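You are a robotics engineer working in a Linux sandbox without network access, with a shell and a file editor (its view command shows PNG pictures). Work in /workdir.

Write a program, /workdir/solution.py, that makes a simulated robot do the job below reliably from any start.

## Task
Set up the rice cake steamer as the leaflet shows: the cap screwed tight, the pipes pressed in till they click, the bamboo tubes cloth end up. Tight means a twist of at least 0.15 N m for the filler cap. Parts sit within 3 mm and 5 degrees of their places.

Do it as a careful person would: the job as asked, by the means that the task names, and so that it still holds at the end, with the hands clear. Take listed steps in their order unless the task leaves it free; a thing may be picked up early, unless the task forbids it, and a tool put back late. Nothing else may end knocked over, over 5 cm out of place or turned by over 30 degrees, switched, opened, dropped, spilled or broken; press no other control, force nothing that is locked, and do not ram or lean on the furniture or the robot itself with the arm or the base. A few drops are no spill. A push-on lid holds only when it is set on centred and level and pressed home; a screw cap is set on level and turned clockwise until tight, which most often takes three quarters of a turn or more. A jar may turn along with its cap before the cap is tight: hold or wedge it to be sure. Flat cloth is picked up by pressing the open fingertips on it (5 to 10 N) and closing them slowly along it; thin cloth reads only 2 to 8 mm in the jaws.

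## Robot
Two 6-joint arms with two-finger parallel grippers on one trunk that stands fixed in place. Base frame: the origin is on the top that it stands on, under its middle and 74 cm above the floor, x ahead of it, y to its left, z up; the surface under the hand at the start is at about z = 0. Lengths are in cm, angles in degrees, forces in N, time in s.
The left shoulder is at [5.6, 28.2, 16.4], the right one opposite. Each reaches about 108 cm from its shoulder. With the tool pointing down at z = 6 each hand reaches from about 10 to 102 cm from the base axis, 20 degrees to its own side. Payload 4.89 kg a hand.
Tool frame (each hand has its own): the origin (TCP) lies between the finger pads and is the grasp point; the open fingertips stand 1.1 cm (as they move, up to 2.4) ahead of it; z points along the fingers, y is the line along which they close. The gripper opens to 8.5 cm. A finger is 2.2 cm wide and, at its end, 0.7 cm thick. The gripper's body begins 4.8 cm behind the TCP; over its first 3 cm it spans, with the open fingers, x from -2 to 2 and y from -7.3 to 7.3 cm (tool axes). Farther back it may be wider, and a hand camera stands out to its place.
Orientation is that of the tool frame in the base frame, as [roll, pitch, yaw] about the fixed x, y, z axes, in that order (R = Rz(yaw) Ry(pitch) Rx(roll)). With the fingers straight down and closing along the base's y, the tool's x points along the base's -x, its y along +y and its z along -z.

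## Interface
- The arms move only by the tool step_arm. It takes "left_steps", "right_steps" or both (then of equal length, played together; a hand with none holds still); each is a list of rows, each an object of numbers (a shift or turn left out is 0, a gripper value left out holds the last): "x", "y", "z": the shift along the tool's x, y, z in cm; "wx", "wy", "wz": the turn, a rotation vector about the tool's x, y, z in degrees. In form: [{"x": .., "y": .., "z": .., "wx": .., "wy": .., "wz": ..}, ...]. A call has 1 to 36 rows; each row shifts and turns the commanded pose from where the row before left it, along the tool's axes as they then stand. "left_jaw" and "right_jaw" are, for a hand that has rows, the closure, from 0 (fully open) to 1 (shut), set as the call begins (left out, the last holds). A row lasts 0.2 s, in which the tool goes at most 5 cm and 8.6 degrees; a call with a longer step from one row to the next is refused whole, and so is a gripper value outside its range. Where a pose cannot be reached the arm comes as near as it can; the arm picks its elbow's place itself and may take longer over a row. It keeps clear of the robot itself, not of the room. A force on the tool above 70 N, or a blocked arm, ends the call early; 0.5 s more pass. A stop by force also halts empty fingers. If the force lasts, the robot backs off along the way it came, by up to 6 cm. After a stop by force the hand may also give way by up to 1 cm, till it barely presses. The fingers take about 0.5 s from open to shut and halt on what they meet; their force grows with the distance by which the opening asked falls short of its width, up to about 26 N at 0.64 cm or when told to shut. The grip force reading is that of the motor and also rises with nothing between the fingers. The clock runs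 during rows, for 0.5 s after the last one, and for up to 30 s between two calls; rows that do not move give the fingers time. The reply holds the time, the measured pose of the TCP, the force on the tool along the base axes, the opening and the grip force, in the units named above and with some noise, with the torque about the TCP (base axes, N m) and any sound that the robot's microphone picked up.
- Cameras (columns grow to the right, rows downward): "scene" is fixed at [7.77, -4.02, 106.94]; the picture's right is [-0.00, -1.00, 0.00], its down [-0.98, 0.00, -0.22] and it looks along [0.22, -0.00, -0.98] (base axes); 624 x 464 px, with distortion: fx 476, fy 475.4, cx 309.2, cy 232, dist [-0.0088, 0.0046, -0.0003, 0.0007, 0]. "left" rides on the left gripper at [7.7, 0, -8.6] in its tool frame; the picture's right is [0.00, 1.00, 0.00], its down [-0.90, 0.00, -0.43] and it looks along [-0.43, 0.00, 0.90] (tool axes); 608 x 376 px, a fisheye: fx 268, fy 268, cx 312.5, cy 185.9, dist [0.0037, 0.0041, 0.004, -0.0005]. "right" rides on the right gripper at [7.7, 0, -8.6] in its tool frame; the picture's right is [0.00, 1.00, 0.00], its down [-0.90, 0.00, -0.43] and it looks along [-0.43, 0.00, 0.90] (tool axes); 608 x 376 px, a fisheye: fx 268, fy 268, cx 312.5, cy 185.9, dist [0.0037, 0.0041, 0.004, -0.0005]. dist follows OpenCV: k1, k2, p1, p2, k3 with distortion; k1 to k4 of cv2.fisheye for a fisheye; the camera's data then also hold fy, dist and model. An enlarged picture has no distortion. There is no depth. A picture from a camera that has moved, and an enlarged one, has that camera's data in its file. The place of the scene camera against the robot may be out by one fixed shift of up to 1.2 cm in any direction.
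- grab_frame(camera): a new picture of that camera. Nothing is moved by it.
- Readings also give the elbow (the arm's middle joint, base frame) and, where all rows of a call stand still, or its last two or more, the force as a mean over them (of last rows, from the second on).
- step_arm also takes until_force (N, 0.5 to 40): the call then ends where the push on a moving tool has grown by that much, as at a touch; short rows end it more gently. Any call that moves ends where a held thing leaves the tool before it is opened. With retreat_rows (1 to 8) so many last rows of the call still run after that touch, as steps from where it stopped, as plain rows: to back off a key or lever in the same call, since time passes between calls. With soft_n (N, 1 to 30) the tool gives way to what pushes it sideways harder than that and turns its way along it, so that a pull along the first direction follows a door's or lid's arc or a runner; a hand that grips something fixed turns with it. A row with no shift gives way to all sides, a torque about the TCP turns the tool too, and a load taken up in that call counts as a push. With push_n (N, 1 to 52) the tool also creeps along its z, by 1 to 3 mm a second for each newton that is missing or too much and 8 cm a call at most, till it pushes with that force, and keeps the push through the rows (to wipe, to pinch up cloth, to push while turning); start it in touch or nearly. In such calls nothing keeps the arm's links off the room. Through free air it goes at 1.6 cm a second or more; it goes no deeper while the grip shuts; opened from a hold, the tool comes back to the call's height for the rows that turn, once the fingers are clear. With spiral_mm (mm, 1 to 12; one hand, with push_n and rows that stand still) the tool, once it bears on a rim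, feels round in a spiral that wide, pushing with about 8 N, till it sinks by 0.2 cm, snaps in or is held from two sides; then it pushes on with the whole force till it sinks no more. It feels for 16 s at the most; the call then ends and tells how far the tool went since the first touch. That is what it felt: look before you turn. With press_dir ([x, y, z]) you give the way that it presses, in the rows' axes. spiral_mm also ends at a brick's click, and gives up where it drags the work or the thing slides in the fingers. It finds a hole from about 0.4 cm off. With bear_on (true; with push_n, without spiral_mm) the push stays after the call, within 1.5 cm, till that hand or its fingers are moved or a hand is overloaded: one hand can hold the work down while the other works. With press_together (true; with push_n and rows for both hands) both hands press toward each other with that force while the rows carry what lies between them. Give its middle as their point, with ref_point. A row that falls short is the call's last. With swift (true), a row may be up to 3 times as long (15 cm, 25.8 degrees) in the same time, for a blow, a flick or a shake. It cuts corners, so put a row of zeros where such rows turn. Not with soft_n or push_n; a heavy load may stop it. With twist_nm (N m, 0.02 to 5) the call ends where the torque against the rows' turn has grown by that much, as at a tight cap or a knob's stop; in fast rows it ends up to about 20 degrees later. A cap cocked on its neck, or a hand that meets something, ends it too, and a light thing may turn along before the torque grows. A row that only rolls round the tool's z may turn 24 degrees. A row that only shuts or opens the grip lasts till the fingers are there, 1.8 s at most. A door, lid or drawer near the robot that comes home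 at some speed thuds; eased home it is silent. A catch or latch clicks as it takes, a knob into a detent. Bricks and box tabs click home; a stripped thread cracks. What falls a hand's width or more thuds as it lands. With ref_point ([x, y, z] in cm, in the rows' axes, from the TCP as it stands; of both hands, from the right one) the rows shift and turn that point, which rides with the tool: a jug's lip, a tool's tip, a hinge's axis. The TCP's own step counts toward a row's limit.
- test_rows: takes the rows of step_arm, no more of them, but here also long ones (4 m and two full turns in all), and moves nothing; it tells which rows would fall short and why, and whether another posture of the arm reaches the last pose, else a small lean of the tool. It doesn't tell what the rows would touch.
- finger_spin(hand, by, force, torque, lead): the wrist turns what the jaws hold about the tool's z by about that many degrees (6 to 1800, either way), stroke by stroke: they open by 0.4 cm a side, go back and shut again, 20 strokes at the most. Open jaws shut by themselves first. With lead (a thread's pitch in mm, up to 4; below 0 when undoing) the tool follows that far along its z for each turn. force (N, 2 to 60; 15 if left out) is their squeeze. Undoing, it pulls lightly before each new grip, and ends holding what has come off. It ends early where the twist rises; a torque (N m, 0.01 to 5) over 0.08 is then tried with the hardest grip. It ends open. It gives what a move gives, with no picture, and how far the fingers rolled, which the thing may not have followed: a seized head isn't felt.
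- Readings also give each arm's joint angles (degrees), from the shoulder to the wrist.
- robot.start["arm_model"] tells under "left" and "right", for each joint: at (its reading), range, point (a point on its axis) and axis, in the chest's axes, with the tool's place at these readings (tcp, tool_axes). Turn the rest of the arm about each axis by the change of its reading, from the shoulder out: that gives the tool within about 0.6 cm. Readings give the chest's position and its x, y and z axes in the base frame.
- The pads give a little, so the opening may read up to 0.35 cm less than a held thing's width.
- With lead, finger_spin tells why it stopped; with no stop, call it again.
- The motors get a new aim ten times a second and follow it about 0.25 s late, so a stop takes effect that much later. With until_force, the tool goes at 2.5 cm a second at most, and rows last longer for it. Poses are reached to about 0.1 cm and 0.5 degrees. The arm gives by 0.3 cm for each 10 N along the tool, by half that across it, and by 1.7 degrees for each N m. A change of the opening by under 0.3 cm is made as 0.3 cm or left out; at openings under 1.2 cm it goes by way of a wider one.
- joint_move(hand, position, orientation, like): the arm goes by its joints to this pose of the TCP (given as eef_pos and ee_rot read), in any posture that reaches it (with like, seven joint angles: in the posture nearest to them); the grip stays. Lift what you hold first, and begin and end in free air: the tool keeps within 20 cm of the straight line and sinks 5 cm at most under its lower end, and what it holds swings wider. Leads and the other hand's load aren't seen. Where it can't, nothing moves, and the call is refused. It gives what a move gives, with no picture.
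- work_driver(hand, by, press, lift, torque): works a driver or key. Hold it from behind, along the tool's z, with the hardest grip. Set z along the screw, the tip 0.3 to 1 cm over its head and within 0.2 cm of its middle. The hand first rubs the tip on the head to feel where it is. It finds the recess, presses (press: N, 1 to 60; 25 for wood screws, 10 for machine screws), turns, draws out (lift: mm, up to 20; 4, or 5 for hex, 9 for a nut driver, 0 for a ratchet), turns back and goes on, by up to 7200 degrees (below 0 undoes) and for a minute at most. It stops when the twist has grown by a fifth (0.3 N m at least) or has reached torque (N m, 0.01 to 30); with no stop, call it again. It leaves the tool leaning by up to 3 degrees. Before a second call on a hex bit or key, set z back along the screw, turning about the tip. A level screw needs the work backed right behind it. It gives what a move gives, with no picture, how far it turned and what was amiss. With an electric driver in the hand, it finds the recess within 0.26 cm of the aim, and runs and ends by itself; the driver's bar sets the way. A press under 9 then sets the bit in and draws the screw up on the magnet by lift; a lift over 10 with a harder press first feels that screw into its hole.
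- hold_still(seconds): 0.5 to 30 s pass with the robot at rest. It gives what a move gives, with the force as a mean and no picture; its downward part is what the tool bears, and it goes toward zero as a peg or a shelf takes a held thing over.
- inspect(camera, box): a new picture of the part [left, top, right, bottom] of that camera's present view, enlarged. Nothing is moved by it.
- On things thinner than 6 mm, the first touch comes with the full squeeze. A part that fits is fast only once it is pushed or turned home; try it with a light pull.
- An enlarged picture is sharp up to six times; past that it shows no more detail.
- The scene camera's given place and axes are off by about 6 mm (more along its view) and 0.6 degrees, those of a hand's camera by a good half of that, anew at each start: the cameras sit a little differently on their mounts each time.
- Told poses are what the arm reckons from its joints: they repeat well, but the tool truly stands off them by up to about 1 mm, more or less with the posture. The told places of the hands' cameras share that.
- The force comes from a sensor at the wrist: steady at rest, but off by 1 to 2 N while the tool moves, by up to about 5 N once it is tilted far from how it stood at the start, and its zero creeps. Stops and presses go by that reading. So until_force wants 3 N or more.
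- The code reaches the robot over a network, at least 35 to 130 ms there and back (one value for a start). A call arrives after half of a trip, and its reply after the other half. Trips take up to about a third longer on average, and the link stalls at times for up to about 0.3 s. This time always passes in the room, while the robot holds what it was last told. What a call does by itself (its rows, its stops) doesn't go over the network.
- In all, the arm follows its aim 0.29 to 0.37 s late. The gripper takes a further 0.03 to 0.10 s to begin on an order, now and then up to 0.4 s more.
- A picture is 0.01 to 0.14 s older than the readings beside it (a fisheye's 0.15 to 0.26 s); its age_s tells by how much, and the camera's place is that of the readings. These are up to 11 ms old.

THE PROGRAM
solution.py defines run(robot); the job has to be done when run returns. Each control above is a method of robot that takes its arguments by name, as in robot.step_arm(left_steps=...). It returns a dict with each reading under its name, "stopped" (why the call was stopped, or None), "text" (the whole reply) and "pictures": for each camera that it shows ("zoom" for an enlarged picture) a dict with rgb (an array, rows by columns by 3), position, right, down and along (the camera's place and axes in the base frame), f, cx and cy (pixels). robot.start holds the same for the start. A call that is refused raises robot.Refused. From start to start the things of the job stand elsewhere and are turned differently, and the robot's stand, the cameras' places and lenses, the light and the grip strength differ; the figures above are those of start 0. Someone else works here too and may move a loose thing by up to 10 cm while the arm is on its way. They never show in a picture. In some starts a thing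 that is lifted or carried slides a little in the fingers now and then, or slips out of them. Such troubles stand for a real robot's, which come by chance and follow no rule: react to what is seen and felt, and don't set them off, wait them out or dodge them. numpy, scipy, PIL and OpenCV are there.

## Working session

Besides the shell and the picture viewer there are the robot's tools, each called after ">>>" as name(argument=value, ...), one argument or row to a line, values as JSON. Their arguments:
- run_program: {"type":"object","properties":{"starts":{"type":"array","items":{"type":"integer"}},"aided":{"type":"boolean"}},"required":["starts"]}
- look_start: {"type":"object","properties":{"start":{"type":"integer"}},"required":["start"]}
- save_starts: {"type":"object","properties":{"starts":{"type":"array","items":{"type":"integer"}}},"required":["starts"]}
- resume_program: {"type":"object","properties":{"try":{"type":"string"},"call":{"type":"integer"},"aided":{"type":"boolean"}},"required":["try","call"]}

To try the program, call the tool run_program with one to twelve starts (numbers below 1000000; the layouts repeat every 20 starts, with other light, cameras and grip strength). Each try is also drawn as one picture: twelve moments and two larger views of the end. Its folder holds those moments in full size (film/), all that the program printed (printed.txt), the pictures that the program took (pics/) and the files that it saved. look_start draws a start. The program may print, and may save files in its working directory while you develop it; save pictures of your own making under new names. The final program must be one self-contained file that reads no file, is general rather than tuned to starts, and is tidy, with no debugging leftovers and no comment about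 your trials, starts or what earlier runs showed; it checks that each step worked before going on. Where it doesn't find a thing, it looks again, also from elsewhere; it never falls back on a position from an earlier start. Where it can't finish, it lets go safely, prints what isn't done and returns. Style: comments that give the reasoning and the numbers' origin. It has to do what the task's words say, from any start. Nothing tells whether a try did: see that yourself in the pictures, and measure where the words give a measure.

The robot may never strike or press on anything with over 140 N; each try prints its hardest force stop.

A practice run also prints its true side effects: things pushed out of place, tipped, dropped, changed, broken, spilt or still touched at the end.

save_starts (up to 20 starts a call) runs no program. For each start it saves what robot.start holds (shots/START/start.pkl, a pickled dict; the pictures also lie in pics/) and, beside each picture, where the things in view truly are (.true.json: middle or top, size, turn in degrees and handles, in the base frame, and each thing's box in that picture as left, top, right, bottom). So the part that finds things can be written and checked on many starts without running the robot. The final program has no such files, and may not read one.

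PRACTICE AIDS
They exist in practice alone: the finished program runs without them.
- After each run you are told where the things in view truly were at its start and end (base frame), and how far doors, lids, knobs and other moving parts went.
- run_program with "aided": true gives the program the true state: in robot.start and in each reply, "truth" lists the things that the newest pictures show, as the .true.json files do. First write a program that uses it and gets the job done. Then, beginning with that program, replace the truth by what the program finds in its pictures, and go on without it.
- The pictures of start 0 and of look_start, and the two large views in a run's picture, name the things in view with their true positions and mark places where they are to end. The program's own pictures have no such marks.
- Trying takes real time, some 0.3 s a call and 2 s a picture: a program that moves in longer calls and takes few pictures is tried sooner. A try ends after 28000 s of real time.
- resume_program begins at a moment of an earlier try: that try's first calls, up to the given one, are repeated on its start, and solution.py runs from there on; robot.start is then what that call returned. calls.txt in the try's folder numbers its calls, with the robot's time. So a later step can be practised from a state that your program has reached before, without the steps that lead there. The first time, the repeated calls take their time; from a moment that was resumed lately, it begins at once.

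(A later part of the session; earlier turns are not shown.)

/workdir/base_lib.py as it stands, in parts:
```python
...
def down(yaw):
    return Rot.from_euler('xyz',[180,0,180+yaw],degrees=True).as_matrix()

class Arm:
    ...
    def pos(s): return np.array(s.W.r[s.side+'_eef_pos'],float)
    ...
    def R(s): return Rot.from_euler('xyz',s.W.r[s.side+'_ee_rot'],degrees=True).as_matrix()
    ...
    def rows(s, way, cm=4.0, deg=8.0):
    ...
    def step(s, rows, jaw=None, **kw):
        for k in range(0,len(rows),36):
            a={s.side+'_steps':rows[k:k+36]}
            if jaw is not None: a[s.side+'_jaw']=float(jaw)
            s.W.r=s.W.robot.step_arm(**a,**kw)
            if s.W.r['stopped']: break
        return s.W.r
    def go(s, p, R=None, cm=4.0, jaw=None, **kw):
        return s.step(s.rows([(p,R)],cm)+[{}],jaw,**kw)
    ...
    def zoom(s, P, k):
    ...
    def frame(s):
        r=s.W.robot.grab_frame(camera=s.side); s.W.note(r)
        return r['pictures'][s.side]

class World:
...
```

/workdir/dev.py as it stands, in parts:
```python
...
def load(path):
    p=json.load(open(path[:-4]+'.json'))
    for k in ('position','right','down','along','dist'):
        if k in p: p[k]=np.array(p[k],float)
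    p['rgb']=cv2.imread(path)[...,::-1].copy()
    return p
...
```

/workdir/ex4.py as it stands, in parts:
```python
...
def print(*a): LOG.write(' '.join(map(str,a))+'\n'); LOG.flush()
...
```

```bash
cd /workdir; cat geo.py; cat dev.py; cat mont.py; cat ex5.py; nproc; free -g
```

```text
from vis import *; from dev import load
from scipy.optimize import least_squares
import sys
def draw(v,body,im=None,col=(0,255,0)):
    im=v.rgb[...,::-1].copy() if im is None else im
    P,T=body.edges(v.eye,v.screens)
    for u in v.project(P@body.R.T+body.p): cv2.circle(im,(int(u[0]*8),int(u[1]*8)),6,col,-1,cv2.LINE_AA,3)
    return im
if __name__=='__main__':
    # radial profile of edges in boiler views
    def boiler(g):
        lidr,lidz,nr,nb,nc,sr,sb,sc,sz,ring=g
        LID=Shape([(9.0,7.0),(9.0,8.1),(lidr,lidz)],plain=[(9.0,7.0),(9.0,8.1)])
        NECK=Shape([(nr,lidz),(nr,10.9)],[(nb,lidz),(nb,10.8),(nc,10.9)],plain=[(nb,lidz),(nc,10.9)])
        SOCK=Shape([(sr,lidz),(sr,sz)],[(sb,lidz+.1),(sb,sz-0.17),(sc,sz)],plain=[(sb,lidz+.1)])
        return [(LID,np.zeros(3)),(NECK,np.zeros(3))]+[(SOCK,ring*np.array([np.cos(a),np.sin(a),0])) for a in np.radians([0,120,240])]
    vs=[View(load(f'runs/005_start0/pics/{k}_zoom.png')) for k in ('022','026','030')]
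    g0=np.array([8.6,8.5,1.6,1.25,1.4,1.15,0.65,0.82,9.6,6.0])
    x=np.r_[28.2,-9.5,0,0,np.zeros(6),g0]
    def pts(x,v,keep=None):
        b=Body(boiler(x[10:]),[x[0],x[1],x[2]],turn([0,0,x[3]])); le=(v.eye-b.p)@b.R
        f=[(s.edges(le-o),o) for s,o in b.pieces]
        return np.vstack([e[0]+o for e,o in f])@b.R.T+b.p, np.vstack([e[1] for e,o in f])@b.R.T,b
    import vis
    for reach in (0.3,0.2,0.15,0.1,0.1,0.08,0.08,0.08):
        obs=[]; xf=x.copy()
        for v in vs:
            v.set_mount(x[4:10]); P,T,b=pts(x,v); k=~hidden(P,v.eye,[b.contains]); 
            # finite-difference basis needs a fixed number of samples
            D=[]
            for j in range(len(x)):
                for h in (1e-6,-1e-6):
                    y=x.copy(); y[j]+=h; Q=pts(y,v)[0]
                    if len(Q)==len(P): D.append((Q-P)[k]/h); break
                else: D.append(P[k]*0)
            obs.append((P[k],np.array(D),*v.nearest_edges(P[k],T[k],reach)))
        def res(y):
            o=[]
            for v,(P,D,uv,n,w) in zip(vs,obs):
                v.set_mount(y[4:10]); o.append(((v.project(P+np.tensordot(y-xf,D,1))-uv)*n).sum(1)*w)
            return np.r_[np.concatenate(o),y[2]/0.01,y[4:7]/0.5,y[7:10]/0.01]
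        x=least_squares(res,x,loss='cauchy',f_scale=0.5).x
        print(np.round(x,3))
    from mont import mont
    ims=[]
    for v in vs[:2]:
        v.set_mount(x[4:10]); ims.append(cv2.resize(draw(v,pts(x,v)[2])[60:480,90:520],None,fx=2,fy=2))
    mont(ims,'view/a.png',2)
import json,cv2,numpy as np
def load(path):
    p=json.load(open(path[:-4]+'.json'))
    for k in ('position','right','down','along','dist'):
        if k in p: p[k]=np.array(p[k],float)
    p['rgb']=cv2.imread(path)[...,::-1].copy()
    return p
def ray(p,u,v):
    return p['right']*(u-p['cx'])/p['f']+p['down']*(v-p['cy'])/p['f']+p['along']
def onz(p,u,v,z):
    d=ray(p,u,v); return p['position']+d*(z-p['position'][2])/d[2]
def ony(p,u,v,y):
    d=ray(p,u,v); return p['position']+d*(y-p['position'][1])/d[1]
def proj(p,X):
    d=np.asarray(X,float)-p['position']; z=d@p['along']
    return np.stack([p['cx']+p['f']*(d@p['right'])/z,p['cy']+p['f']*(d@p['down'])/z],-1)
def sideview(p,base,rr=2.5,z0=-0.5,z1=6,s=100,gain=1.0):
    base=np.array(base,float); d=base-p['position']; d[2]=0; d/=np.linalg.norm(d); e=np.array([d[1],-d[0],0])
    a=np.arange(-rr,rr,1/s); z=np.arange(z1,z0,-1/s); A,Z=np.meshgrid(a,z)
    uv=proj(p,base+A[...,None]*e+Z[...,None]*[0,0,1]).astype(np.float32)
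    im=cv2.remap(p['rgb'],uv[...,0],uv[...,1],cv2.INTER_CUBIC)[...,::-1].copy()
    im=np.clip(im*gain,0,255).astype(np.uint8)
    for k in np.arange(np.ceil(z0*2)/2,z1,0.5):
        y=int((z1-k)*s); cv2.line(im,(0,y),(25,y),(255,255,0),1); cv2.putText(im,f'{k:.1f}',(26,y+4),0,0.4,(255,255,0))
        for j in np.arange(-int(rr*2)/2,rr,0.5): cv2.circle(im,(int((j+rr)*s),y),1,(0,255,0),-1)
    return im
import sys,cv2,numpy as np
def mont(files,out,cols=3,scale=1.0,label=True):
    ims=[cv2.imread(f) if isinstance(f,str) else f for f in files]
    h=max(i.shape[0] for i in ims); w=max(i.shape[1] for i in ims)
    o=[]
    for f,i in zip(files,ims):
        c=np.zeros((h,w,3),np.uint8); c[:i.shape[0],:i.shape[1]]=i
        if label and isinstance(f,str): cv2.putText(c,f.split('/')[-1][:-4],(5,18),0,0.55,(0,0,255),2)
        o.append(c)
    while len(o)%cols: o.append(np.zeros((h,w,3),np.uint8))
    m=np.vstack([np.hstack(o[k:k+cols]) for k in range(0,len(o),cols)])
    if scale!=1: m=cv2.resize(m,None,fx=scale,fy=scale,interpolation=cv2.INTER_AREA if scale<1 else cv2.INTER_CUBIC)
    cv2.imwrite(out,m)
if __name__=='__main__':
    mont(sys.argv[4:],sys.argv[1],int(sys.argv[2]),float(sys.argv[3]))
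LOG=open('log.txt','w')
def log(*a): LOG.write(' '.join(map(str,a))+'\n'); LOG.flush()
def run(robot):
    W=World(robot); L=W.L; tot=[0]
    def st(tag):
        r=W.r; extra=[l[:110] for l in r['text'].split('\n') if not l.startswith(('left_','right_','chest','t:','left joints','right joints'))]
        L.frame(); c=W.things('filler cap')[0]; b=W.things('tin boiler')[0]
        log(tag,tot[0],r['left_eef_pos'],r['left_ee_rot'][2],'F',r['left_ft_force'],'Mz',r['left_moment'][2],'cap',c['centre'][2],c['yaw'],'boiler',b['centre'][:2],b['yaw'],'rel',(c['yaw']-b['yaw'])%360,extra)
    def back():
        L.jaw(5.5); L.step([{'wz':-20}]*12); L.go([28.2,-9.45,13.0]); L.jaw(0)
    L.jaw(5.5); L.step([{'wz':-20}]*5); L.jaw(0)
    for k in range(3):
        L.step([{'wz':20}]*12,push_n=6,twist_nm=0.15); tot[0]+=240; st('stroke'); back()
    L.step([{'wz':8}]*28,push_n=12,twist_nm=0.1); st('to seat')
    for k in range(12):
        L.step([{'wz':1.5}]*2+[{}]*3,push_n=12); tot[0]+=3; st('fine')
    for k in range(3):
        L.step([{'wz':1.5}]*3+[{}]*3,push_n=18); tot[0]+=3; st('fine18')
    L.step([{'wz':1.5}]*3+[{}]*3,push_n=2); st('p2');L.step([{'wz':1.5}]*3+[{}]*3,push_n=2); st('p2')
    L.jaw(6); st('open')
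2
               total        used        free      shared  buff/cache   available
Mem:               3           0           3           0           0           3
Swap:              0           0           0
```

View /workdir/start0/pics/000_scene.png

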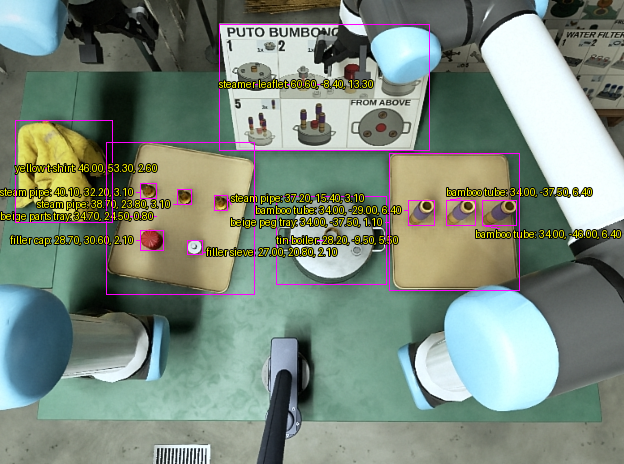

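```bash
cd /workdir; ls runs; ls runs/005_start0/pics runs/006_start0/pics runs/007_start0/pics | grep -v json | tr '\n' ' '; python3 mont.py view/a.png 2 1 runs/005_start0/pics/003_right.png runs/005_start0/pics/006_left.png; cat shots/0/pics/*scene*.true.json | head -c 2500; cat runs/005_start0/pics/008_zoom.json
```

```text
002_start4
003_start7
004_start7
005_start0
006_start0
007_start0
008_start1
008_start10
008_start2
008_start3
008_start5
008_start6
008_start8
008_start9
009_start11
009_start12
009_start13
009_start14
009_start15
009_start16
009_start17
009_start18
009_start19
009_start26
009_start4
009_start7
010_start0
011_start0
runs/005_start0/pics: 000_left.png 000_right.png 000_scene.png 003_right.png 006_left.png 007_zoom.png 008_zoom.png 010_left.png 011_zoom.png 013_left.png 014_zoom.png 017_left.png 018_zoom.png 021_left.png 022_zoom.png 025_left.png 026_zoom.png 029_left.png 030_zoom.png 034_right.png 035_zoom.png  runs/006_start0/pics: 000_left.png 000_right.png 000_scene.png 010_zoom.png 013_zoom.png 017_zoom.png 031_zoom.png 034_zoom.png 038_zoom.png 052_zoom.png 055_zoom.png 059_zoom.png  runs/007_start0/pics: 000_left.png 000_right.png 000_scene.png 025_zoom.png 028_zoom.png 031_zoom.png 040_zoom.png 043_zoom.png 045_left.png 047_left.png 050_left.png 052_left.png 054_left.png 057_left.png 060_left.png 063_left.png 067_zoom.png 077_zoom.png 079_left.png 081_left.png 093_zoom.png 095_left.png 098_left.png 109_zoom.png 111_left.png 114_left.png 126_zoom.png 128_right.png 140_zoom.png 142_right.png 153_zoom.png 155_right.png 160_zoom.png {"time_s": 0.0, "things": [{"name": "tin boiler", "centre": [28.2, -9.5, 5.5], "size": [24.2, 18.0, 10.9], "yaw": -90.0, "tilt": 0, "foot_top_z": [0.0, 10.9], "box": [276, 196, 386, 284]}, {"name": "bamboo tube", "centre":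 [34.0, -29.0, 6.4], "size": [3.2, 3.2, 12.0], "yaw": -90.0, "tilt": 0, "foot_top_z": [0.4, 12.4], "box": [408, 200, 434, 225]}, {"name": "bamboo tube", "centre": [34.0, -37.5, 6.4], "size": [3.2, 3.2, 12.0], "yaw": -90.0, "tilt": 0, "foot_top_z": [0.4, 12.4], "box": [446, 200, 475, 225]}, {"name": "bamboo tube", "centre": [34.0, -46.0, 6.4], "size": [3.2, 3.2, 12.0], "yaw": -90.0, "tilt": 0, "foot_top_z": [0.4, 12.4], "box": [482, 200, 516, 225]}, {"name": "filler sieve", "centre": [27.0, 20.8, 2.1], "size": [3.0, 3.0, 3.4], "yaw": -100.0, "tilt": 0, "foot_top_z": [0.4, 3.8], "box": [187, 240, 202, 254]}, {"name": "steam pipe", "centre": [40.1, 32.2, 3.1], "size": [2.9, 2.9, 5.1], "yaw": -100.0, "tilt": 0, "foot_top_z": [0.5, 5.6], "box": [140, 183, 156, 198]}, {"name": "steam pipe", "centre": [38.7, 23.8, 3.1], "size": [2.9, 2.9, 5.1], "yaw": -100.0, "tilt": 0, "foot_top_z": [0.5, 5.6], "box": [177, 189, 191, 204]}, {"name": "steam pipe", "centre": [37.2, 15.4, 3.1], "size": [2.9, 2.9, 5.1], "yaw": -100.0, "tilt": 0, "foot_top_z": [0.5, 5.6], "box": [214, 195, 227, 210]}, {"name": "filler cap", "centre": [28.7, 30.6, 2.1], "size": [4.1, 4.1, 3.4], "yaw": -100.0, "tilt": 0, "foot_top_z": [0.4, 3.8], "box": [140, 230, 163, 250]}, {"name": "steamer leaflet", "centre": [60.6, -8.4, 13.3], "size": [42.0, 19.3, 26.5], "yaw": -90.0, "tilt": 0, "foot_top_z": [0.0, 26.5], "box": [219, 24, 429, 150]}, {"name": "beige parts tray", "centre": [34.7, 24.5, 0.8], "size": [28.0, 32.0, 1.6], "yaw": -100.0, "tilt": 0, "foot_top_z": [0.0, 1.6], "box": [106, 142, 254, 294]}, {"name": "yellow t-shirt", "centre": [46.0, 53.3, 2.6], "corners": [[33.8, 46.1, 0.2], [50.5, 44.5, 0.5], [55.3, 60.1, 3.3], [36.3, 62.9, 1.4]], "top_z": 7.8, "own_corners": [[42.5, 55.0, 0.2], [41.1, 53.1, 0.2], [45.9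, 44.7, 0.1], [37.3, 63.0, 0.1]], "lies_open": 0.24, "neck": [47.0, 58.7, 0.2], "box": [15, 120, 112, 222]}, {"name": "beige peg tray", "centre": [34.0, -37.5, 1.1], "size": [28.0, 32.0, 2.2], "yaw": -90.0, "tilt": 0, "foot_top_z": [0.0, 2.2], "box": [389, 153, 519, 290]}]}{"position": [25.36, 22.0, 44.62], "right": [-0.001, 1.0, 0.0017], "down": [0.9026, 0.0002, 0.4305], "along": [0.4305, 0.0019, -0.9026], "f": 1185.9, "cx": 350.7, "cy": 837.5, "age_s": 0.173}
```

View /workdir/view/a.png

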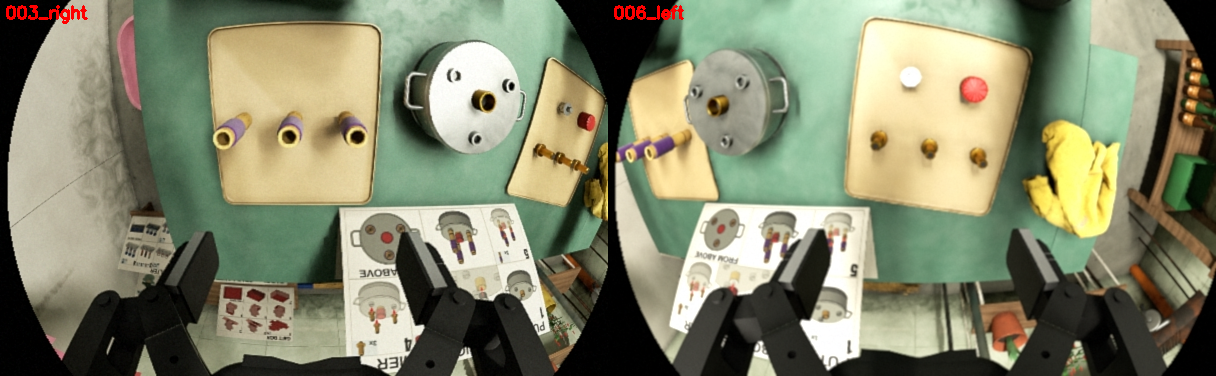

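```bash
cd /workdir; p=runs/006_start0/pics; q=runs/007_start0/pics; python3 mont.py view/a.png 4 0.6 $p/010_zoom.png $p/013_zoom.png $p/031_zoom.png $p/034_zoom.png $p/052_zoom.png $p/055_zoom.png $q/025_zoom.png $q/040_zoom.png $q/077_zoom.png $q/126_zoom.png $q/140_zoom.png $q/160_zoom.png
```

```text
(no output)
```

View /workdir/view/a.png

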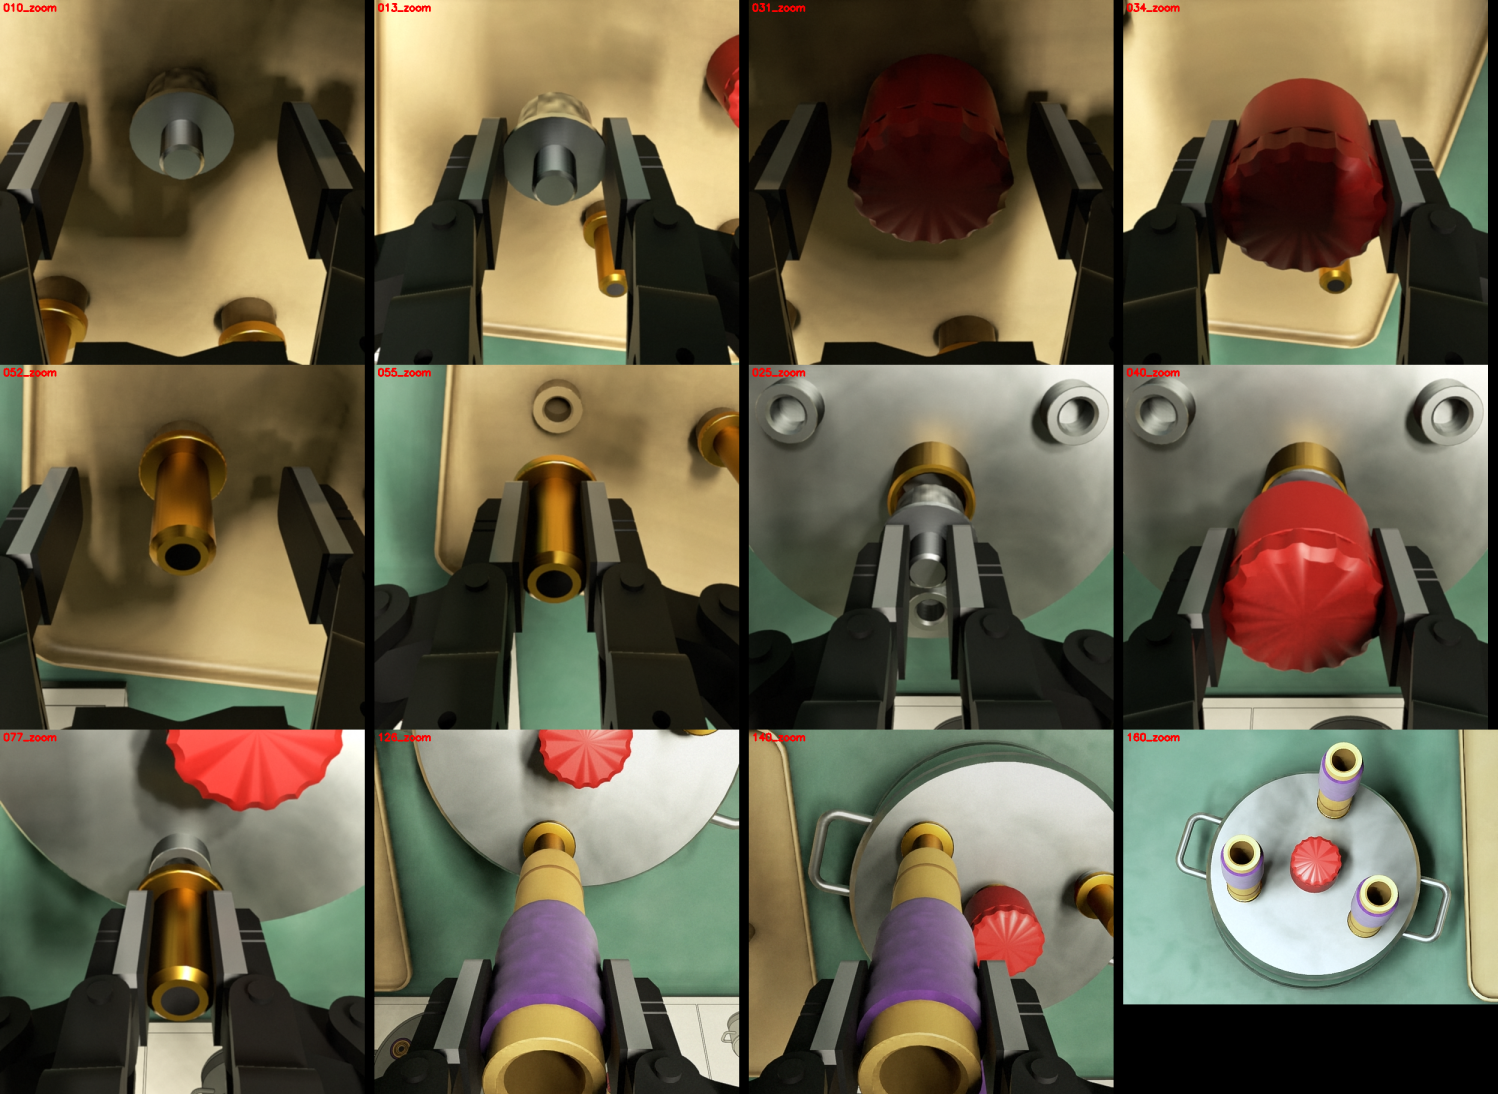

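```bash
cd /workdir; cat > ex6.py <<'EOF'
import json
def run(robot):
    W=World(robot); L=W.L; R=W.R; notes=[]
    def note(tag): notes.append((tag,W.truth,{k:(np.asarray(v).tolist()) for k,v in W.r.items() if k.startswith(('left','right'))}))
    R.step(R.rows([([R.pos[0],R.pos[1],38],None),([33,-35,36],down(0))])+[{}])
    L.step(L.rows([([L.pos[0],L.pos[1],38],None),([33,22,36],down(0))])+[{}])
    R.frame(); note('R'); T=list(W.truth)
    R.zoom([34,-37,4],1.6); note('Rz')
    for t in [t for t in T if t['name']=='bamboo tube'][:2]: R.zoom(t['centre'],5); note('tube')
    L.frame(); note('L'); T=list(W.truth)
    L.zoom([34,25,0],1.6); note('Lz')
    for n in ('filler sieve','filler cap','steam pipe'):
        t=[t for t in T if t['name']==n][0]; L.zoom(t['centre'],6); note(n)
    b=np.array([t for t in T if t['name']=='tin boiler'][0]['centre']); b[2]=9
    for yaw,z in ((0,30),(-80,22),(80,22)):
        Q=down(yaw); p=b+Q@[-4,0,0]; p[2]=z
        L.go(p,Q); L.zoom(b,1.7 if z<25 else 2.4); note('cal')
    L.go([33,22,36],down(0))
    json.dump(notes,open('notes.json','w'))
EOF
cat base_lib.py ex6.py > solution.py; ls runs/009_start11/pics | grep -c png; python3 - <<'EOF'
import pickle
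s=pickle.load(open('/workdir/shots/3/start.pkl','rb'))
print([k for k in s]); print(s['arm_model']['left']); print({k:(v if k!='rgb' else v.shape) for k,v in s['pictures']['left'].items()})
EOF
```

```text
78
['stopped', 'text', 't', 'left_eef_pos', 'left_ee_rot', 'left_ft_force', 'left_moment', 'left_width', 'left_grasp_force', 'left_joint angles', 'left_elbow', 'right_eef_pos', 'right_ee_rot', 'right_ft_force', 'right_moment', 'right_width', 'right_grasp_force', 'right_joint angles', 'right_elbow', 'chest position', 'chest axes', 'pictures', 'arm_model']
{'at': [-7.68, 3.55, 0.0, 81.21, 84.73, 90.01, -7.69], 'range': [[-170.0, 170.0], [-95.0, 112.0], [0.0, 0.0], [2.0, 164.0], [-66.0, 273.0], [-170.0, 170.0], [-175.0, 175.0]], 'point': [[6.0, 42.0, 0.0], [7.85, 28.32, 0.0], [7.85, 28.32, 0.0], [8.7, 41.66, 42.42], [47.39, 46.88, 46.0], [49.09, 34.29, 46.0], [58.99, 35.63, 35.99]], 'axis': [[0.0, 0.0, -1.0], [-0.1337, 0.991, 0.0], [0.0, 0.0, 0.0], [-0.1337, 0.991, 0.0], [0.1337, -0.991, 0.0], [0.991, 0.1337, -0.0006], [0.0006, -0.0001, 1.0]], 'slides': [False, False, False, False, False, False, False], 'tcp': [58.98, 35.63, 21.79], 'tool_axes': [[-1.0, 0.0001, 0.0006], [0.0001, 1.0, 0.0001], [-0.0006, 0.0001, -1.0]]}
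{'position': array([51.33, 35.62, 46.83]), 'right': array([6.e-04, 1.e+00, 6.e-04]), 'down': array([ 9.031e-01, -9.000e-04,  4.295e-01]), 'along': array([ 4.295e-01,  2.000e-04, -9.031e-01]), 'f': 268.0, 'cx': 312.5, 'cy': 185.9, 'fy': 268.0, 'dist': array([ 0.0037,  0.0041,  0.004 , -0.0005]), 'model': 'fisheye', 'age_s': 0.207, 'rgb': (376, 608, 3)}
```

>>> run_program(
  starts=[21,22,23,24,25,27,28,29,30,31,32,33],
  aided=true,
)

```text
start 21: the program ran to its end; ended at 20 s after 18 calls; force stops 0; side effects: none; picture: runs/012_start21/film.png
truly, at the start (base frame, cm): tin boiler middle [29.7, -12.3, 5.5], turned -88.0 degrees; bamboo tube middle [32.9, -32.5, 6.4], turned -90.0 degrees; bamboo tube middle [32.9, -41.0, 6.4], turned -90.0 degrees; bamboo tube middle [32.9, -49.5, 6.4], turned -90.0 degrees; filler sieve middle [27.3, 14.5, 2.1], turned -98.0 degrees; steam pipe middle [40.2, 26.2, 3.1], turned -98.0 degrees; steam pipe middle [38.9, 17.8, 3.1], turned -98.0 degrees; steam pipe middle [37.7, 9.4, 3.1], turned -98.0 degrees; filler cap middle [28.8, 24.4, 2.1], turned -98.0 degrees; steamer leaflet middle [60.6, -13.4, 13.3], turned -90.0 degrees; beige parts tray middle [34.9, 18.4, 0.8], turned -98.0 degrees; yellow t-shirt middle [46.0, 48.3, 2.6], its own corners (two of the hem, then the upper outer ends) [[42.5, 50.0, 0.2], [41.1, 48.1, 0.2], [45.9, 39.7, 0.1], [37.3, 58.0, 0.1]], the middle of its top edge [47.0, 53.7, 0.2], 24% lying open; beige peg tray middle [32.9, -41.0, 1.1], turned -90.0 degrees
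truly, at the end (base frame, cm): tin boiler middle [29.7, -12.3, 5.5], turned -88.0 degrees; bamboo tube middle [32.9, -32.5, 6.4], turned -90.0 degrees; bamboo tube middle [32.9, -41.0, 6.4], turned -90.0 degrees; bamboo tube middle [32.9, -49.5, 6.4], turned -90.0 degrees; filler sieve middle [27.3, 14.5, 2.1], turned -98.0 degrees; steam pipe middle [40.2, 26.2, 3.1], turned -98.0 degrees; steam pipe middle [38.9, 17.8, 3.1], turned -98.0 degrees; steam pipe middle [37.7, 9.4, 3.1], turned -98.0 degrees; filler cap middle [28.8, 24.4, 2.1], turned -98.0 degrees; beige parts tray middle [34.9, 18.4, 0.8], turned -98.0 degrees; beige peg tray middle [32.9, -41.0, 1.1], turned -90.0 degrees; steamer leaflet middle [60.6, -13.4, 13.3], turned -90.0 degrees; yellow t-shirt middle [46.0, 48.3, 2.6], its own corners (two of the hem, then the upper outer ends) [[42.5, 50.0, 0.2], [41.1, 48.1, 0.2], [45.9, 39.7, 0.1], [37.3, 58.0, 0.1]], the middle of its top edge [47.0, 53.7, 0.2], 24% lying open

start 22: the program ran to its end; ended at 19 s after 18 calls; force stops 0; side effects: none; picture: runs/012_start22/film.png
truly, at the start (base frame, cm): tin boiler middle [36.2, 1.9, 5.5], turned -93.0 degrees; bamboo tube middle [35.2, -20.3, 6.4], turned -84.0 degrees; bamboo tube middle [36.1, -28.7, 6.4], turned -84.0 degrees; bamboo tube middle [37.1, -37.2, 6.4], turned -84.0 degrees; filler sieve middle [32.2, 30.4, 2.1], turned -100.0 degrees; steam pipe middle [45.4, 41.8, 3.1], turned -100.0 degrees; steam pipe middle [43.9, 33.5, 3.1], turned -100.0 degrees; steam pipe middle [42.5, 25.1, 3.1], turned -100.0 degrees; filler cap middle [33.9, 40.3, 2.1], turned -100.0 degrees; beige parts tray middle [40.0, 34.2, 0.8], turned -100.0 degrees; steamer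 leaflet middle [65.6, 1.6, 13.3], turned -90.0 degrees; yellow t-shirt middle [51.0, 63.3, 2.6], its own corners (two of the hem, then the upper outer ends) [[47.5, 65.0, 0.2], [46.1, 63.1, 0.2], [50.9, 54.6, 0.1], [42.3, 73.0, 0.1]], the middle of its top edge [52.0, 68.6, 0.2], 24% lying open; beige peg tray middle [36.1, -28.7, 1.1], turned -84.0 degrees
truly, at the end (base frame, cm): tin boiler middle [36.2, 1.9, 5.5], turned -93.0 degrees; bamboo tube middle [35.2, -20.3, 6.4], turned -84.0 degrees; bamboo tube middle [36.1, -28.7, 6.4], turned -84.0 degrees; bamboo tube middle [37.1, -37.2, 6.4], turned -84.0 degrees; filler sieve middle [32.2, 30.4, 2.1], turned -100.0 degrees; steam pipe middle [45.4, 41.8, 3.1], turned -100.0 degrees; steam pipe middle [43.9, 33.5, 3.1], turned -100.0 degrees; steam pipe middle [42.5, 25.1, 3.1], turned -100.0 degrees; filler cap middle [33.9, 40.3, 2.1], turned -100.0 degrees; beige peg tray middle [36.1, -28.7, 1.1], turned -84.0 degrees; beige parts tray middle [40.0, 34.2, 0.8], turned -100.0 degrees

start 23: the program ran to its end; ended at 20 s after 18 calls; force stops 0; side effects: none; picture: runs/012_start23/film.png
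truly, at the start (base frame, cm): tin boiler middle [32.5, -8.0, 5.5], turned -86.0 degrees; bamboo tube middle [32.5, -29.8, 6.4], turned -88.0 degrees; bamboo tube middle [32.8, -38.3, 6.4], turned -88.0 degrees; bamboo tube middle [33.1, -46.8, 6.4], turned -88.0 degrees; filler sieve middle [26.6, 20.3, 2.1], turned -103.0 degrees; steam pipe middle [40.4, 30.9, 3.1], turned -103.0 degrees; steam pipe middle [38.4, 22.6, 3.1], turned -103.0 degrees; steam pipe middle [36.5, 14.4, 3.1], turned -103.0 degrees; filler cap middle [28.9, 30.0, 2.1], turned -103.0 degrees; steamer leaflet middle [60.7, -9.5, 13.3], turned -90.0 degrees; beige parts tray middle [34.5, 23.5, 0.8], turned -103.0 degrees; yellow t-shirt middle [46.0, 53.3, 2.6], its own corners (two of the hem, then the upper outer ends) [[42.5, 55.0, 0.2], [41.1, 53.1, 0.2], [45.9, 44.6, 0.1], [37.3, 63.0, 0.1]], the middle of its top edge [47.0, 58.6, 0.2], 24% lying open; beige peg tray middle [32.8, -38.3, 1.1], turned -88.0 degrees
truly, at the end (base frame, cm): tin boiler middle [32.5, -8.0, 5.5], turned -86.0 degrees; bamboo tube middle [32.5, -29.8, 6.4], turned -88.0 degrees; bamboo tube middle [32.8, -38.3, 6.4], turned -88.0 degrees; bamboo tube middle [33.1, -46.8, 6.4], turned -88.0 degrees; filler sieve middle [26.6, 20.3, 2.1], turned -103.0 degrees; steam pipe middle [40.4, 30.9, 3.1], turned -103.0 degrees; steam pipe middle [38.4, 22.6, 3.1], turned -103.0 degrees; steam pipe middle [36.5, 14.4, 3.1], turned -103.0 degrees; filler cap middle [28.9, 30.0, 2.1], turned -103.0 degrees; beige parts tray middle [34.5, 23.5, 0.8], turned -103.0 degrees; beige peg tray middle [32.8, -38.3, 1.1], turned -88.0 degrees

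start 24: the program ran to its end; ended at 21 s after 18 calls; force stops 0; side effects: none; picture: runs/012_start24/film.png
truly, at the start (base frame, cm): tin boiler middle [28.9, -8.9, 5.5], turned -88.0 degrees; bamboo tube middle [29.7, -31.9, 6.4], turned -79.0 degrees; bamboo tube middle [31.3, -40.2, 6.4], turned -79.0 degrees; bamboo tube middle [32.8, -48.6, 6.4], turned -79.0 degrees; filler sieve middle [28.1, 18.8, 2.1], turned -102.0 degrees; steam pipe middle [41.7, 29.7, 3.1], turned -102.0 degrees; steam pipe middle [39.9, 21.4, 3.1], turned -102.0 degrees; steam pipe middle [38.2, 13.1, 3.1], turned -102.0 degrees; filler cap middle [30.2, 28.6, 2.1], turned -102.0 degrees; steamer leaflet middle [60.6, -8.4, 13.3], turned -90.0 degrees; yellow t-shirt middle [46.0, 53.3, 2.6], its own corners (two of the hem, then the upper outer ends) [[42.5, 55.0, 0.2], [41.1, 53.1, 0.2], [45.9, 44.6, 0.1], [37.3, 63.0, 0.1]], the middle of its top edge [47.0, 58.6, 0.2], 24% lying open; beige parts tray middle [36.0, 22.2, 0.8], turned -102.0 degrees
truly, at the end (base frame, cm): tin boiler middle [28.9, -8.9, 5.5], turned -88.0 degrees; bamboo tube middle [29.7, -31.9, 6.4], turned -79.0 degrees; bamboo tube middle [31.3, -40.2, 6.4], turned -79.0 degrees; bamboo tube middle [32.8, -48.6, 6.4], turned -79.0 degrees; filler sieve middle [28.1, 18.8, 2.1], turned -102.0 degrees; steam pipe middle [41.7, 29.7, 3.1], turned -102.0 degrees; steam pipe middle [39.9, 21.4, 3.1], turned -102.0 degrees; steam pipe middle [38.2, 13.1, 3.1], turned -102.0 degrees; filler cap middle [30.2, 28.6, 2.1], turned -102.0 degrees; beige parts tray middle [36.0, 22.2, 0.8], turned -102.0 degrees; beige peg tray middle [31.3, -40.2, 1.1], turned -79.0 degrees

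start 25: the program ran to its end; ended at 21 s after 18 calls; force stops 0; side effects: none; picture: runs/012_start25/film.png
truly, at the start (base frame, cm): tin boiler middle [35.7, 2.3, 5.5], turned -88.0 degrees; bamboo tube middle [35.1, -21.2, 6.4], turned -84.0 degrees; bamboo tube middle [36.0, -29.6, 6.4], turned -84.0 degrees; bamboo tube middle [36.9, -38.1, 6.4], turned -84.0 degrees; filler sieve middle [31.0, 31.2, 2.1], turned -98.0 degrees; steam pipe middle [43.7, 43.0, 3.1], turned -98.0 degrees; steam pipe middle [42.6, 34.6, 3.1], turned -98.0 degrees; steam pipe middle [41.4, 26.2, 3.1], turned -98.0 degrees; filler cap middle [32.4, 41.1, 2.1], turned -98.0 degrees; steamer leaflet middle [65.6, 1.6, 13.3], turned -90.0 degrees; beige parts tray middle [38.6, 35.2, 0.8], turned -98.0 degrees; yellow t-shirt middle [51.0, 63.3, 2.6], its own corners (two of the hem, then the upper outer ends) [[47.5, 65.0, 0.2], [46.1, 63.1, 0.2], [50.9, 54.6, 0.1], [42.3, 73.0, 0.1]], the middle of its top edge [52.0, 68.6, 0.2], 24% lying open
truly, at the end (base frame, cm): tin boiler middle [35.7, 2.3, 5.5], turned -88.0 degrees; bamboo tube middle [35.1, -21.2, 6.4], turned -84.0 degrees; bamboo tube middle [36.0, -29.6, 6.4], turned -84.0 degrees; bamboo tube middle [36.9, -38.1, 6.4], turned -84.0 degrees; filler sieve middle [31.0, 31.2, 2.1], turned -98.0 degrees; steam pipe middle [43.7, 43.0, 3.1], turned -98.0 degrees; steam pipe middle [42.6, 34.6, 3.1], turned -98.0 degrees; steam pipe middle [41.4, 26.2, 3.1], turned -98.0 degrees; filler cap middle [32.4, 41.1, 2.1], turned -98.0 degrees; beige peg tray middle [36.0, -29.6, 1.1], turned -84.0 degrees; beige parts tray middle [38.6, 35.2, 0.8], turned -98.0 degrees

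start 27: the program ran to its end; ended at 22 s after 18 calls; force stops 0; side effects: none; picture: runs/012_start27/film.png
truly, at the start (base frame, cm): tin boiler middle [37.5, 1.2, 5.5], turned -84.0 degrees; bamboo tube middle [36.3, -20.7, 6.4], turned -85.0 degrees; bamboo tube middle [37.1, -29.2, 6.4], turned -85.0 degrees; bamboo tube middle [37.9, -37.6, 6.4], turned -85.0 degrees; filler sieve middle [31.1, 29.9, 2.1], turned -99.0 degrees; steam pipe middle [44.1, 41.4, 3.1], turned -99.0 degrees; steam pipe middle [42.7, 33.0, 3.1], turned -99.0 degrees; steam pipe middle [41.3, 24.6, 3.1], turned -99.0 degrees; filler cap middle [32.7, 39.8, 2.1], turned -99.0 degrees; steamer leaflet middle [65.6, 1.6, 13.3], turned -90.0 degrees; yellow t-shirt middle [51.0, 63.3, 2.6], its own corners (two of the hem, then the upper outer ends) [[47.5, 65.0, 0.2], [46.1, 63.1, 0.2], [50.9, 54.7, 0.1], [42.3, 73.0, 0.1]], the middle of its top edge [52.0, 68.7, 0.2], 24% lying open; beige parts tray middle [38.8, 33.7, 0.8], turned -99.0 degrees; beige peg tray middle [37.1, -29.2, 1.1], turned -85.0 degrees
truly, at the end (base frame, cm): tin boiler middle [37.5, 1.2, 5.5], turned -84.0 degrees; bamboo tube middle [36.3, -20.7, 6.4], turned -85.0 degrees; bamboo tube middle [37.1, -29.2, 6.4], turned -85.0 degrees; bamboo tube middle [37.9, -37.6, 6.4], turned -85.0 degrees; filler sieve middle [31.1, 29.9, 2.1], turned -99.0 degrees; steam pipe middle [44.1, 41.4, 3.1], turned -99.0 degrees; steam pipe middle [42.7, 33.0, 3.1], turned -99.0 degrees; steam pipe middle [41.3, 24.6, 3.1], turned -99.0 degrees; filler cap middle [32.7, 39.8, 2.1], turned -99.0 degrees; beige peg tray middle [37.1, -29.2, 1.1], turned -85.0 degrees; beige parts tray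 middle [38.8, 33.7, 0.8], turned -99.0 degrees

start 28: the program ran to its end; ended at 20 s after 18 calls; force stops 0; side effects: none; picture: runs/012_start28/film.png
truly, at the start (base frame, cm): tin boiler middle [33.8, -8.0, 5.5], turned -85.0 degrees; bamboo tube middle [36.8, -30.9, 6.4], turned -87.0 degrees; bamboo tube middle [37.3, -39.4, 6.4], turned -87.0 degrees; bamboo tube middle [37.8, -47.9, 6.4], turned -87.0 degrees; filler sieve middle [30.4, 20.7, 2.1], turned -102.0 degrees; steam pipe middle [44.1, 31.5, 3.1], turned -102.0 degrees; steam pipe middle [42.3, 23.2, 3.1], turned -102.0 degrees; steam pipe middle [40.5, 14.9, 3.1], turned -102.0 degrees; filler cap middle [32.6, 30.4, 2.1], turned -102.0 degrees; steamer leaflet middle [65.6, -8.4, 13.3], turned -90.0 degrees; beige parts tray middle [38.3, 24.1, 0.8], turned -102.0 degrees; yellow t-shirt middle [51.0, 53.3, 2.6], its own corners (two of the hem, then the upper outer ends) [[47.5, 55.0, 0.2], [46.1, 53.1, 0.2], [50.9, 44.6, 0.1], [42.3, 63.0, 0.1]], the middle of its top edge [52.0, 58.6, 0.2], 24% lying open; beige peg tray middle [37.3, -39.4, 1.1], turned -87.0 degrees
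truly, at the end (base frame, cm): tin boiler middle [33.8, -8.0, 5.5], turned -85.0 degrees; bamboo tube middle [36.8, -30.9, 6.4], turned -87.0 degrees; bamboo tube middle [37.3, -39.4, 6.4], turned -87.0 degrees; bamboo tube middle [37.8, -47.9, 6.4], turned -87.0 degrees; filler sieve middle [30.4, 20.7, 2.1], turned -102.0 degrees; steam pipe middle [44.1, 31.5, 3.1], turned -102.0 degrees; steam pipe middle [42.3, 23.2, 3.1], turned -102.0 degrees; steam pipe middle [40.5, 14.9, 3.1], turned -102.0 degrees; filler cap middle [32.6, 30.4, 2.1], turned -102.0 degrees; beige peg tray middle [37.3, -39.4, 1.1], turned -87.0 degrees; beige parts tray middle [38.3, 24.1, 0.8], turned -102.0 degrees

start 29: the program ran to its end; ended at 19 s after 18 calls; force stops 0; side effects: none; picture: runs/012_start29/film.png
truly, at the start (base frame, cm): tin boiler middle [31.1, -12.7, 5.5], turned -93.0 degrees; bamboo tube middle [31.5, -35.4, 6.4], turned -90.0 degrees; bamboo tube middle [31.5, -43.9, 6.4], turned -90.0 degrees; bamboo tube middle [31.4, -52.4, 6.4], turned -90.0 degrees; filler sieve middle [25.4, 15.2, 2.1], turned -101.0 degrees; steam pipe middle [38.8, 26.4, 3.1], turned -101.0 degrees; steam pipe middle [37.1, 18.0, 3.1], turned -101.0 degrees; steam pipe middle [35.5, 9.7, 3.1], turned -101.0 degrees; filler cap middle [27.3, 25.1, 2.1], turned -101.0 degrees; steamer leaflet middle [60.6, -13.4, 13.3], turned -90.0 degrees; beige parts tray middle [33.2, 18.8, 0.8], turned -101.0 degrees; beige peg tray middle [31.5, -43.9, 1.1], turned -90.0 degrees; yellow t-shirt middle [46.0, 48.3, 2.6], its own corners (two of the hem, then the upper outer ends) [[42.5, 50.0, 0.2], [41.1, 48.1, 0.2], [45.9, 39.6, 0.1], [37.3, 58.0, 0.1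]], the middle of its top edge [47.0, 53.6, 0.2], 24% lying open
truly, at the end (base frame, cm): tin boiler middle [31.1, -12.7, 5.5], turned -93.0 degrees; bamboo tube middle [31.5, -35.4, 6.4], turned -90.0 degrees; bamboo tube middle [31.5, -43.9, 6.4], turned -90.0 degrees; bamboo tube middle [31.4, -52.4, 6.4], turned -90.0 degrees; filler sieve middle [25.4, 15.2, 2.1], turned -101.0 degrees; steam pipe middle [38.8, 26.4, 3.1], turned -101.0 degrees; steam pipe middle [37.1, 18.0, 3.1], turned -101.0 degrees; steam pipe middle [35.5, 9.7, 3.1], turned -101.0 degrees; filler cap middle [27.3, 25.1, 2.1], turned -101.0 degrees; beige parts tray middle [33.2, 18.8, 0.8], turned -101.0 degrees; beige peg tray middle [31.5, -43.9, 1.1], turned -90.0 degrees; steamer leaflet middle [60.6, -13.4, 13.3], turned -90.0 degrees; yellow t-shirt middle [46.0, 48.3, 2.6], its own corners (two of the hem, then the upper outer ends) [[42.5, 50.0, 0.2], [41.1, 48.1, 0.2], [45.9, 39.6, 0.1], [37.3, 58.0, 0.1]], the middle of its top edge [47.0, 53.6, 0.2], 24% lying open

start 30: the program ran to its end; ended at 19 s after 18 calls; force stops 0; side effects: none; picture: runs/012_start30/film.png
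truly, at the start (base frame, cm): tin boiler middle [31.1, -13.9, 5.5], turned -95.0 degrees; bamboo tube middle [30.6, -36.1, 6.4], turned -83.0 degrees; bamboo tube middle [31.8, -44.5, 6.4], turned -83.0 degrees; bamboo tube middle [32.9, -52.9, 6.4], turned -83.0 degrees; filler sieve middle [27.3, 13.5, 2.1], turned -97.0 degrees; steam pipe middle [39.8, 25.7, 3.1], turned -97.0 degrees; steam pipe middle [38.8, 17.2, 3.1], turned -97.0 degrees; steam pipe middle [37.8, 8.8, 3.1], turned -97.0 degrees; filler cap middle [28.4, 23.5, 2.1], turned -97.0 degrees; steamer leaflet middle [60.6, -13.4, 13.3], turned -90.0 degrees; beige parts tray middle [34.8, 17.7, 0.8], turned -97.0 degrees; beige peg tray middle [31.8, -44.5, 1.1], turned -83.0 degrees; yellow t-shirt middle [46.0, 48.3, 2.6], its own corners (two of the hem, then the upper outer ends) [[42.5, 50.0, 0.2], [41.1, 48.1, 0.2], [45.9, 39.6, 0.1], [37.3, 58.0, 0.1]], the middle of its top edge [47.0, 53.6, 0.2], 24% lying open
truly, at the end (base frame, cm): tin boiler middle [31.1, -13.9, 5.5], turned -95.0 degrees; bamboo tube middle [30.6, -36.1, 6.4], turned -83.0 degrees; bamboo tube middle [31.8, -44.5, 6.4], turned -83.0 degrees; bamboo tube middle [32.9, -52.9, 6.4], turned -83.0 degrees; filler sieve middle [27.3, 13.5, 2.1], turned -97.0 degrees; steam pipe middle [39.8, 25.7, 3.1], turned -97.0 degrees; steam pipe middle [38.8, 17.2, 3.1], turned -97.0 degrees; steam pipe middle [37.8, 8.8, 3.1], turned -97.0 degrees; filler cap middle [28.4, 23.5, 2.1], turned -97.0 degrees; beige parts tray middle [34.8, 17.7, 0.8], turned -97.0 degrees; beige peg tray middle [31.8, -44.5, 1.1], turned -83.0 degrees; steamer leaflet middle [60.6, -13.4, 13.3], turned -90.0 degrees; yellow t-shirt middle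 [46.0, 48.3, 2.6], its own corners (two of the hem, then the upper outer ends) [[42.5, 50.0, 0.2], [41.1, 48.1, 0.2], [45.9, 39.6, 0.1], [37.3, 58.0, 0.1]], the middle of its top edge [47.0, 53.6, 0.2], 24% lying open

start 31: the program ran to its end; ended at 20 s after 18 calls; force stops 0; side effects: none; picture: runs/012_start31/film.png
truly, at the start (base frame, cm): tin boiler middle [32.6, -8.0, 5.5], turned -90.0 degrees; bamboo tube middle [32.8, -29.6, 6.4], turned -87.0 degrees; bamboo tube middle [33.2, -38.1, 6.4], turned -87.0 degrees; bamboo tube middle [33.6, -46.6, 6.4], turned -87.0 degrees; filler sieve middle [26.1, 20.1, 2.1], turned -102.0 degrees; steam pipe middle [39.7, 31.0, 3.1], turned -102.0 degrees; steam pipe middle [37.9, 22.7, 3.1], turned -102.0 degrees; steam pipe middle [36.1, 14.4, 3.1], turned -102.0 degrees; filler cap middle [28.2, 29.9, 2.1], turned -102.0 degrees; steamer leaflet middle [60.6, -8.4, 13.3], turned -90.0 degrees; yellow t-shirt middle [46.0, 53.3, 2.6], its own corners (two of the hem, then the upper outer ends) [[42.5, 55.0, 0.2], [41.1, 53.1, 0.2], [45.9, 44.6, 0.1], [37.3, 63.0, 0.1]], the middle of its top edge [47.0, 58.6, 0.2], 24% lying open; beige parts tray middle [34.0, 23.5, 0.8], turned -102.0 degrees; beige peg tray middle [33.2, -38.1, 1.1], turned -87.0 degrees
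truly, at the end (base frame, cm): tin boiler middle [32.6, -8.0, 5.5], turned -90.0 degrees; bamboo tube middle [32.8, -29.6, 6.4], turned -87.0 degrees; bamboo tube middle [33.2, -38.1, 6.4], turned -87.0 degrees; bamboo tube middle [33.6, -46.6, 6.4], turned -87.0 degrees; filler sieve middle [26.1, 20.1, 2.1], turned -102.0 degrees; steam pipe middle [39.7, 31.0, 3.1], turned -102.0 degrees; steam pipe middle [37.9, 22.7, 3.1], turned -102.0 degrees; steam pipe middle [36.1, 14.4, 3.1], turned -102.0 degrees; filler cap middle [28.2, 29.9, 2.1], turned -102.0 degrees; beige peg tray middle [33.2, -38.1, 1.1], turned -87.0 degrees; beige parts tray middle [34.0, 23.5, 0.8], turned -102.0 degrees

start 32: the program ran to its end; ended at 19 s after 18 calls; force stops 0; side effects: none; picture: runs/012_start32/film.png
truly, at the start (base frame, cm): tin boiler middle [33.7, -8.8, 5.5], turned -88.0 degrees; bamboo tube middle [31.8, -31.9, 6.4], turned -94.0 degrees; bamboo tube middle [31.3, -40.4, 6.4], turned -94.0 degrees; bamboo tube middle [30.7, -48.9, 6.4], turned -94.0 degrees; filler sieve middle [28.1, 18.3, 2.1], turned -101.0 degrees; steam pipe middle [41.4, 29.5, 3.1], turned -101.0 degrees; steam pipe middle [39.8, 21.2, 3.1], turned -101.0 degrees; steam pipe middle [38.3, 12.8, 3.1], turned -101.0 degrees; filler cap middle [29.9, 28.1, 2.1], turned -101.0 degrees; steamer leaflet middle [60.6, -8.4, 13.3], turned -90.0 degrees; beige parts tray middle [35.9, 21.9, 0.8], turned -101.0 degrees
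truly, at the end (base frame, cm): tin boiler middle [33.7, -8.8, 5.5], turned -88.0 degrees; bamboo tube middle [31.8, -31.9, 6.4], turned -94.0 degrees; bamboo tube middle [31.3, -40.4, 6.4], turned -94.0 degrees; bamboo tube middle [30.7, -48.9, 6.4], turned -94.0 degrees; filler sieve middle [28.1, 18.3, 2.1], turned -101.0 degrees; steam pipe middle [41.4, 29.5, 3.1], turned -101.0 degrees; steam pipe middle [39.8, 21.2, 3.1], turned -101.0 degrees; steam pipe middle [38.3, 12.8, 3.1], turned -101.0 degrees; filler cap middle [29.9, 28.1, 2.1], turned -101.0 degrees; beige parts tray middle [35.9, 21.9, 0.8], turned -101.0 degrees; beige peg tray middle [31.3, -40.4, 1.1], turned -94.0 degrees

start 33: the program ran to its end; ended at 21 s after 18 calls; force stops 0; side effects: none; picture: runs/012_start33/film.png
truly, at the start (base frame, cm): tin boiler middle [30.3, -7.4, 5.5], turned -88.0 degrees; bamboo tube middle [31.7, -31.7, 6.4], turned -89.0 degrees; bamboo tube middle [31.8, -40.2, 6.4], turned -89.0 degrees; bamboo tube middle [31.9, -48.7, 6.4], turned -89.0 degrees; filler sieve middle [25.8, 20.0, 2.1], turned -101.0 degrees; steam pipe middle [39.2, 31.1, 3.1], turned -101.0 degrees; steam pipe middle [37.5, 22.7, 3.1], turned -101.0 degrees; steam pipe middle [35.9, 14.4, 3.1], turned -101.0 degrees; filler cap middle [27.7, 29.8, 2.1], turned -101.0 degrees; steamer leaflet middle [60.6, -8.4, 13.3], turned -90.0 degrees; yellow t-shirt middle [46.0, 53.3, 2.6], its own corners (two of the hem, then the upper outer ends) [[42.5, 55.0, 0.2], [41.1, 53.1, 0.2], [45.9, 44.6, 0.1], [37.3, 63.0, 0.1]], the middle of its top edge [47.0, 58.6, 0.2], 24% lying open; beige parts tray middle [33.6, 23.5, 0.8], turned -101.0 degrees
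truly, at the end (base frame, cm): tin boiler middle [30.3, -7.4, 5.5], turned -88.0 degrees; bamboo tube middle [31.7, -31.7, 6.4], turned -89.0 degrees; bamboo tube middle [31.8, -40.2, 6.4], turned -89.0 degrees; bamboo tube middle [31.9, -48.7, 6.4], turned -89.0 degrees; filler sieve middle [25.8, 20.0, 2.1], turned -101.0 degrees; steam pipe middle [39.2, 31.1, 3.1], turned -101.0 degrees; steam pipe middle [37.5, 22.7, 3.1], turned -101.0 degrees; steam pipe middle [35.9, 14.4, 3.1], turned -101.0 degrees; filler cap middle [27.7, 29.8, 2.1], turned -101.0 degrees; beige parts tray middle [33.6, 23.5, 0.8], turned -101.0 degrees; beige peg tray middle [31.8, -40.2, 1.1], turned -89.0 degrees
```

```bash
cd /workdir; ls runs/012_start21/pics | grep png | tr '\n' ' '; python3 mont.py view/a.png 4 0.62 $(for s in 21 22 23 24 25 27 28 29 30 31 32 33; do ls runs/012_start$s/pics/00[1-9]_left.png; done)
```

```text
000_left.png 000_right.png 000_scene.png 003_right.png 004_zoom.png 005_zoom.png 006_zoom.png 007_left.png 008_zoom.png 010_zoom.png 011_zoom.png 012_zoom.png 014_zoom.png 017_zoom.png 020_zoom.png 
```

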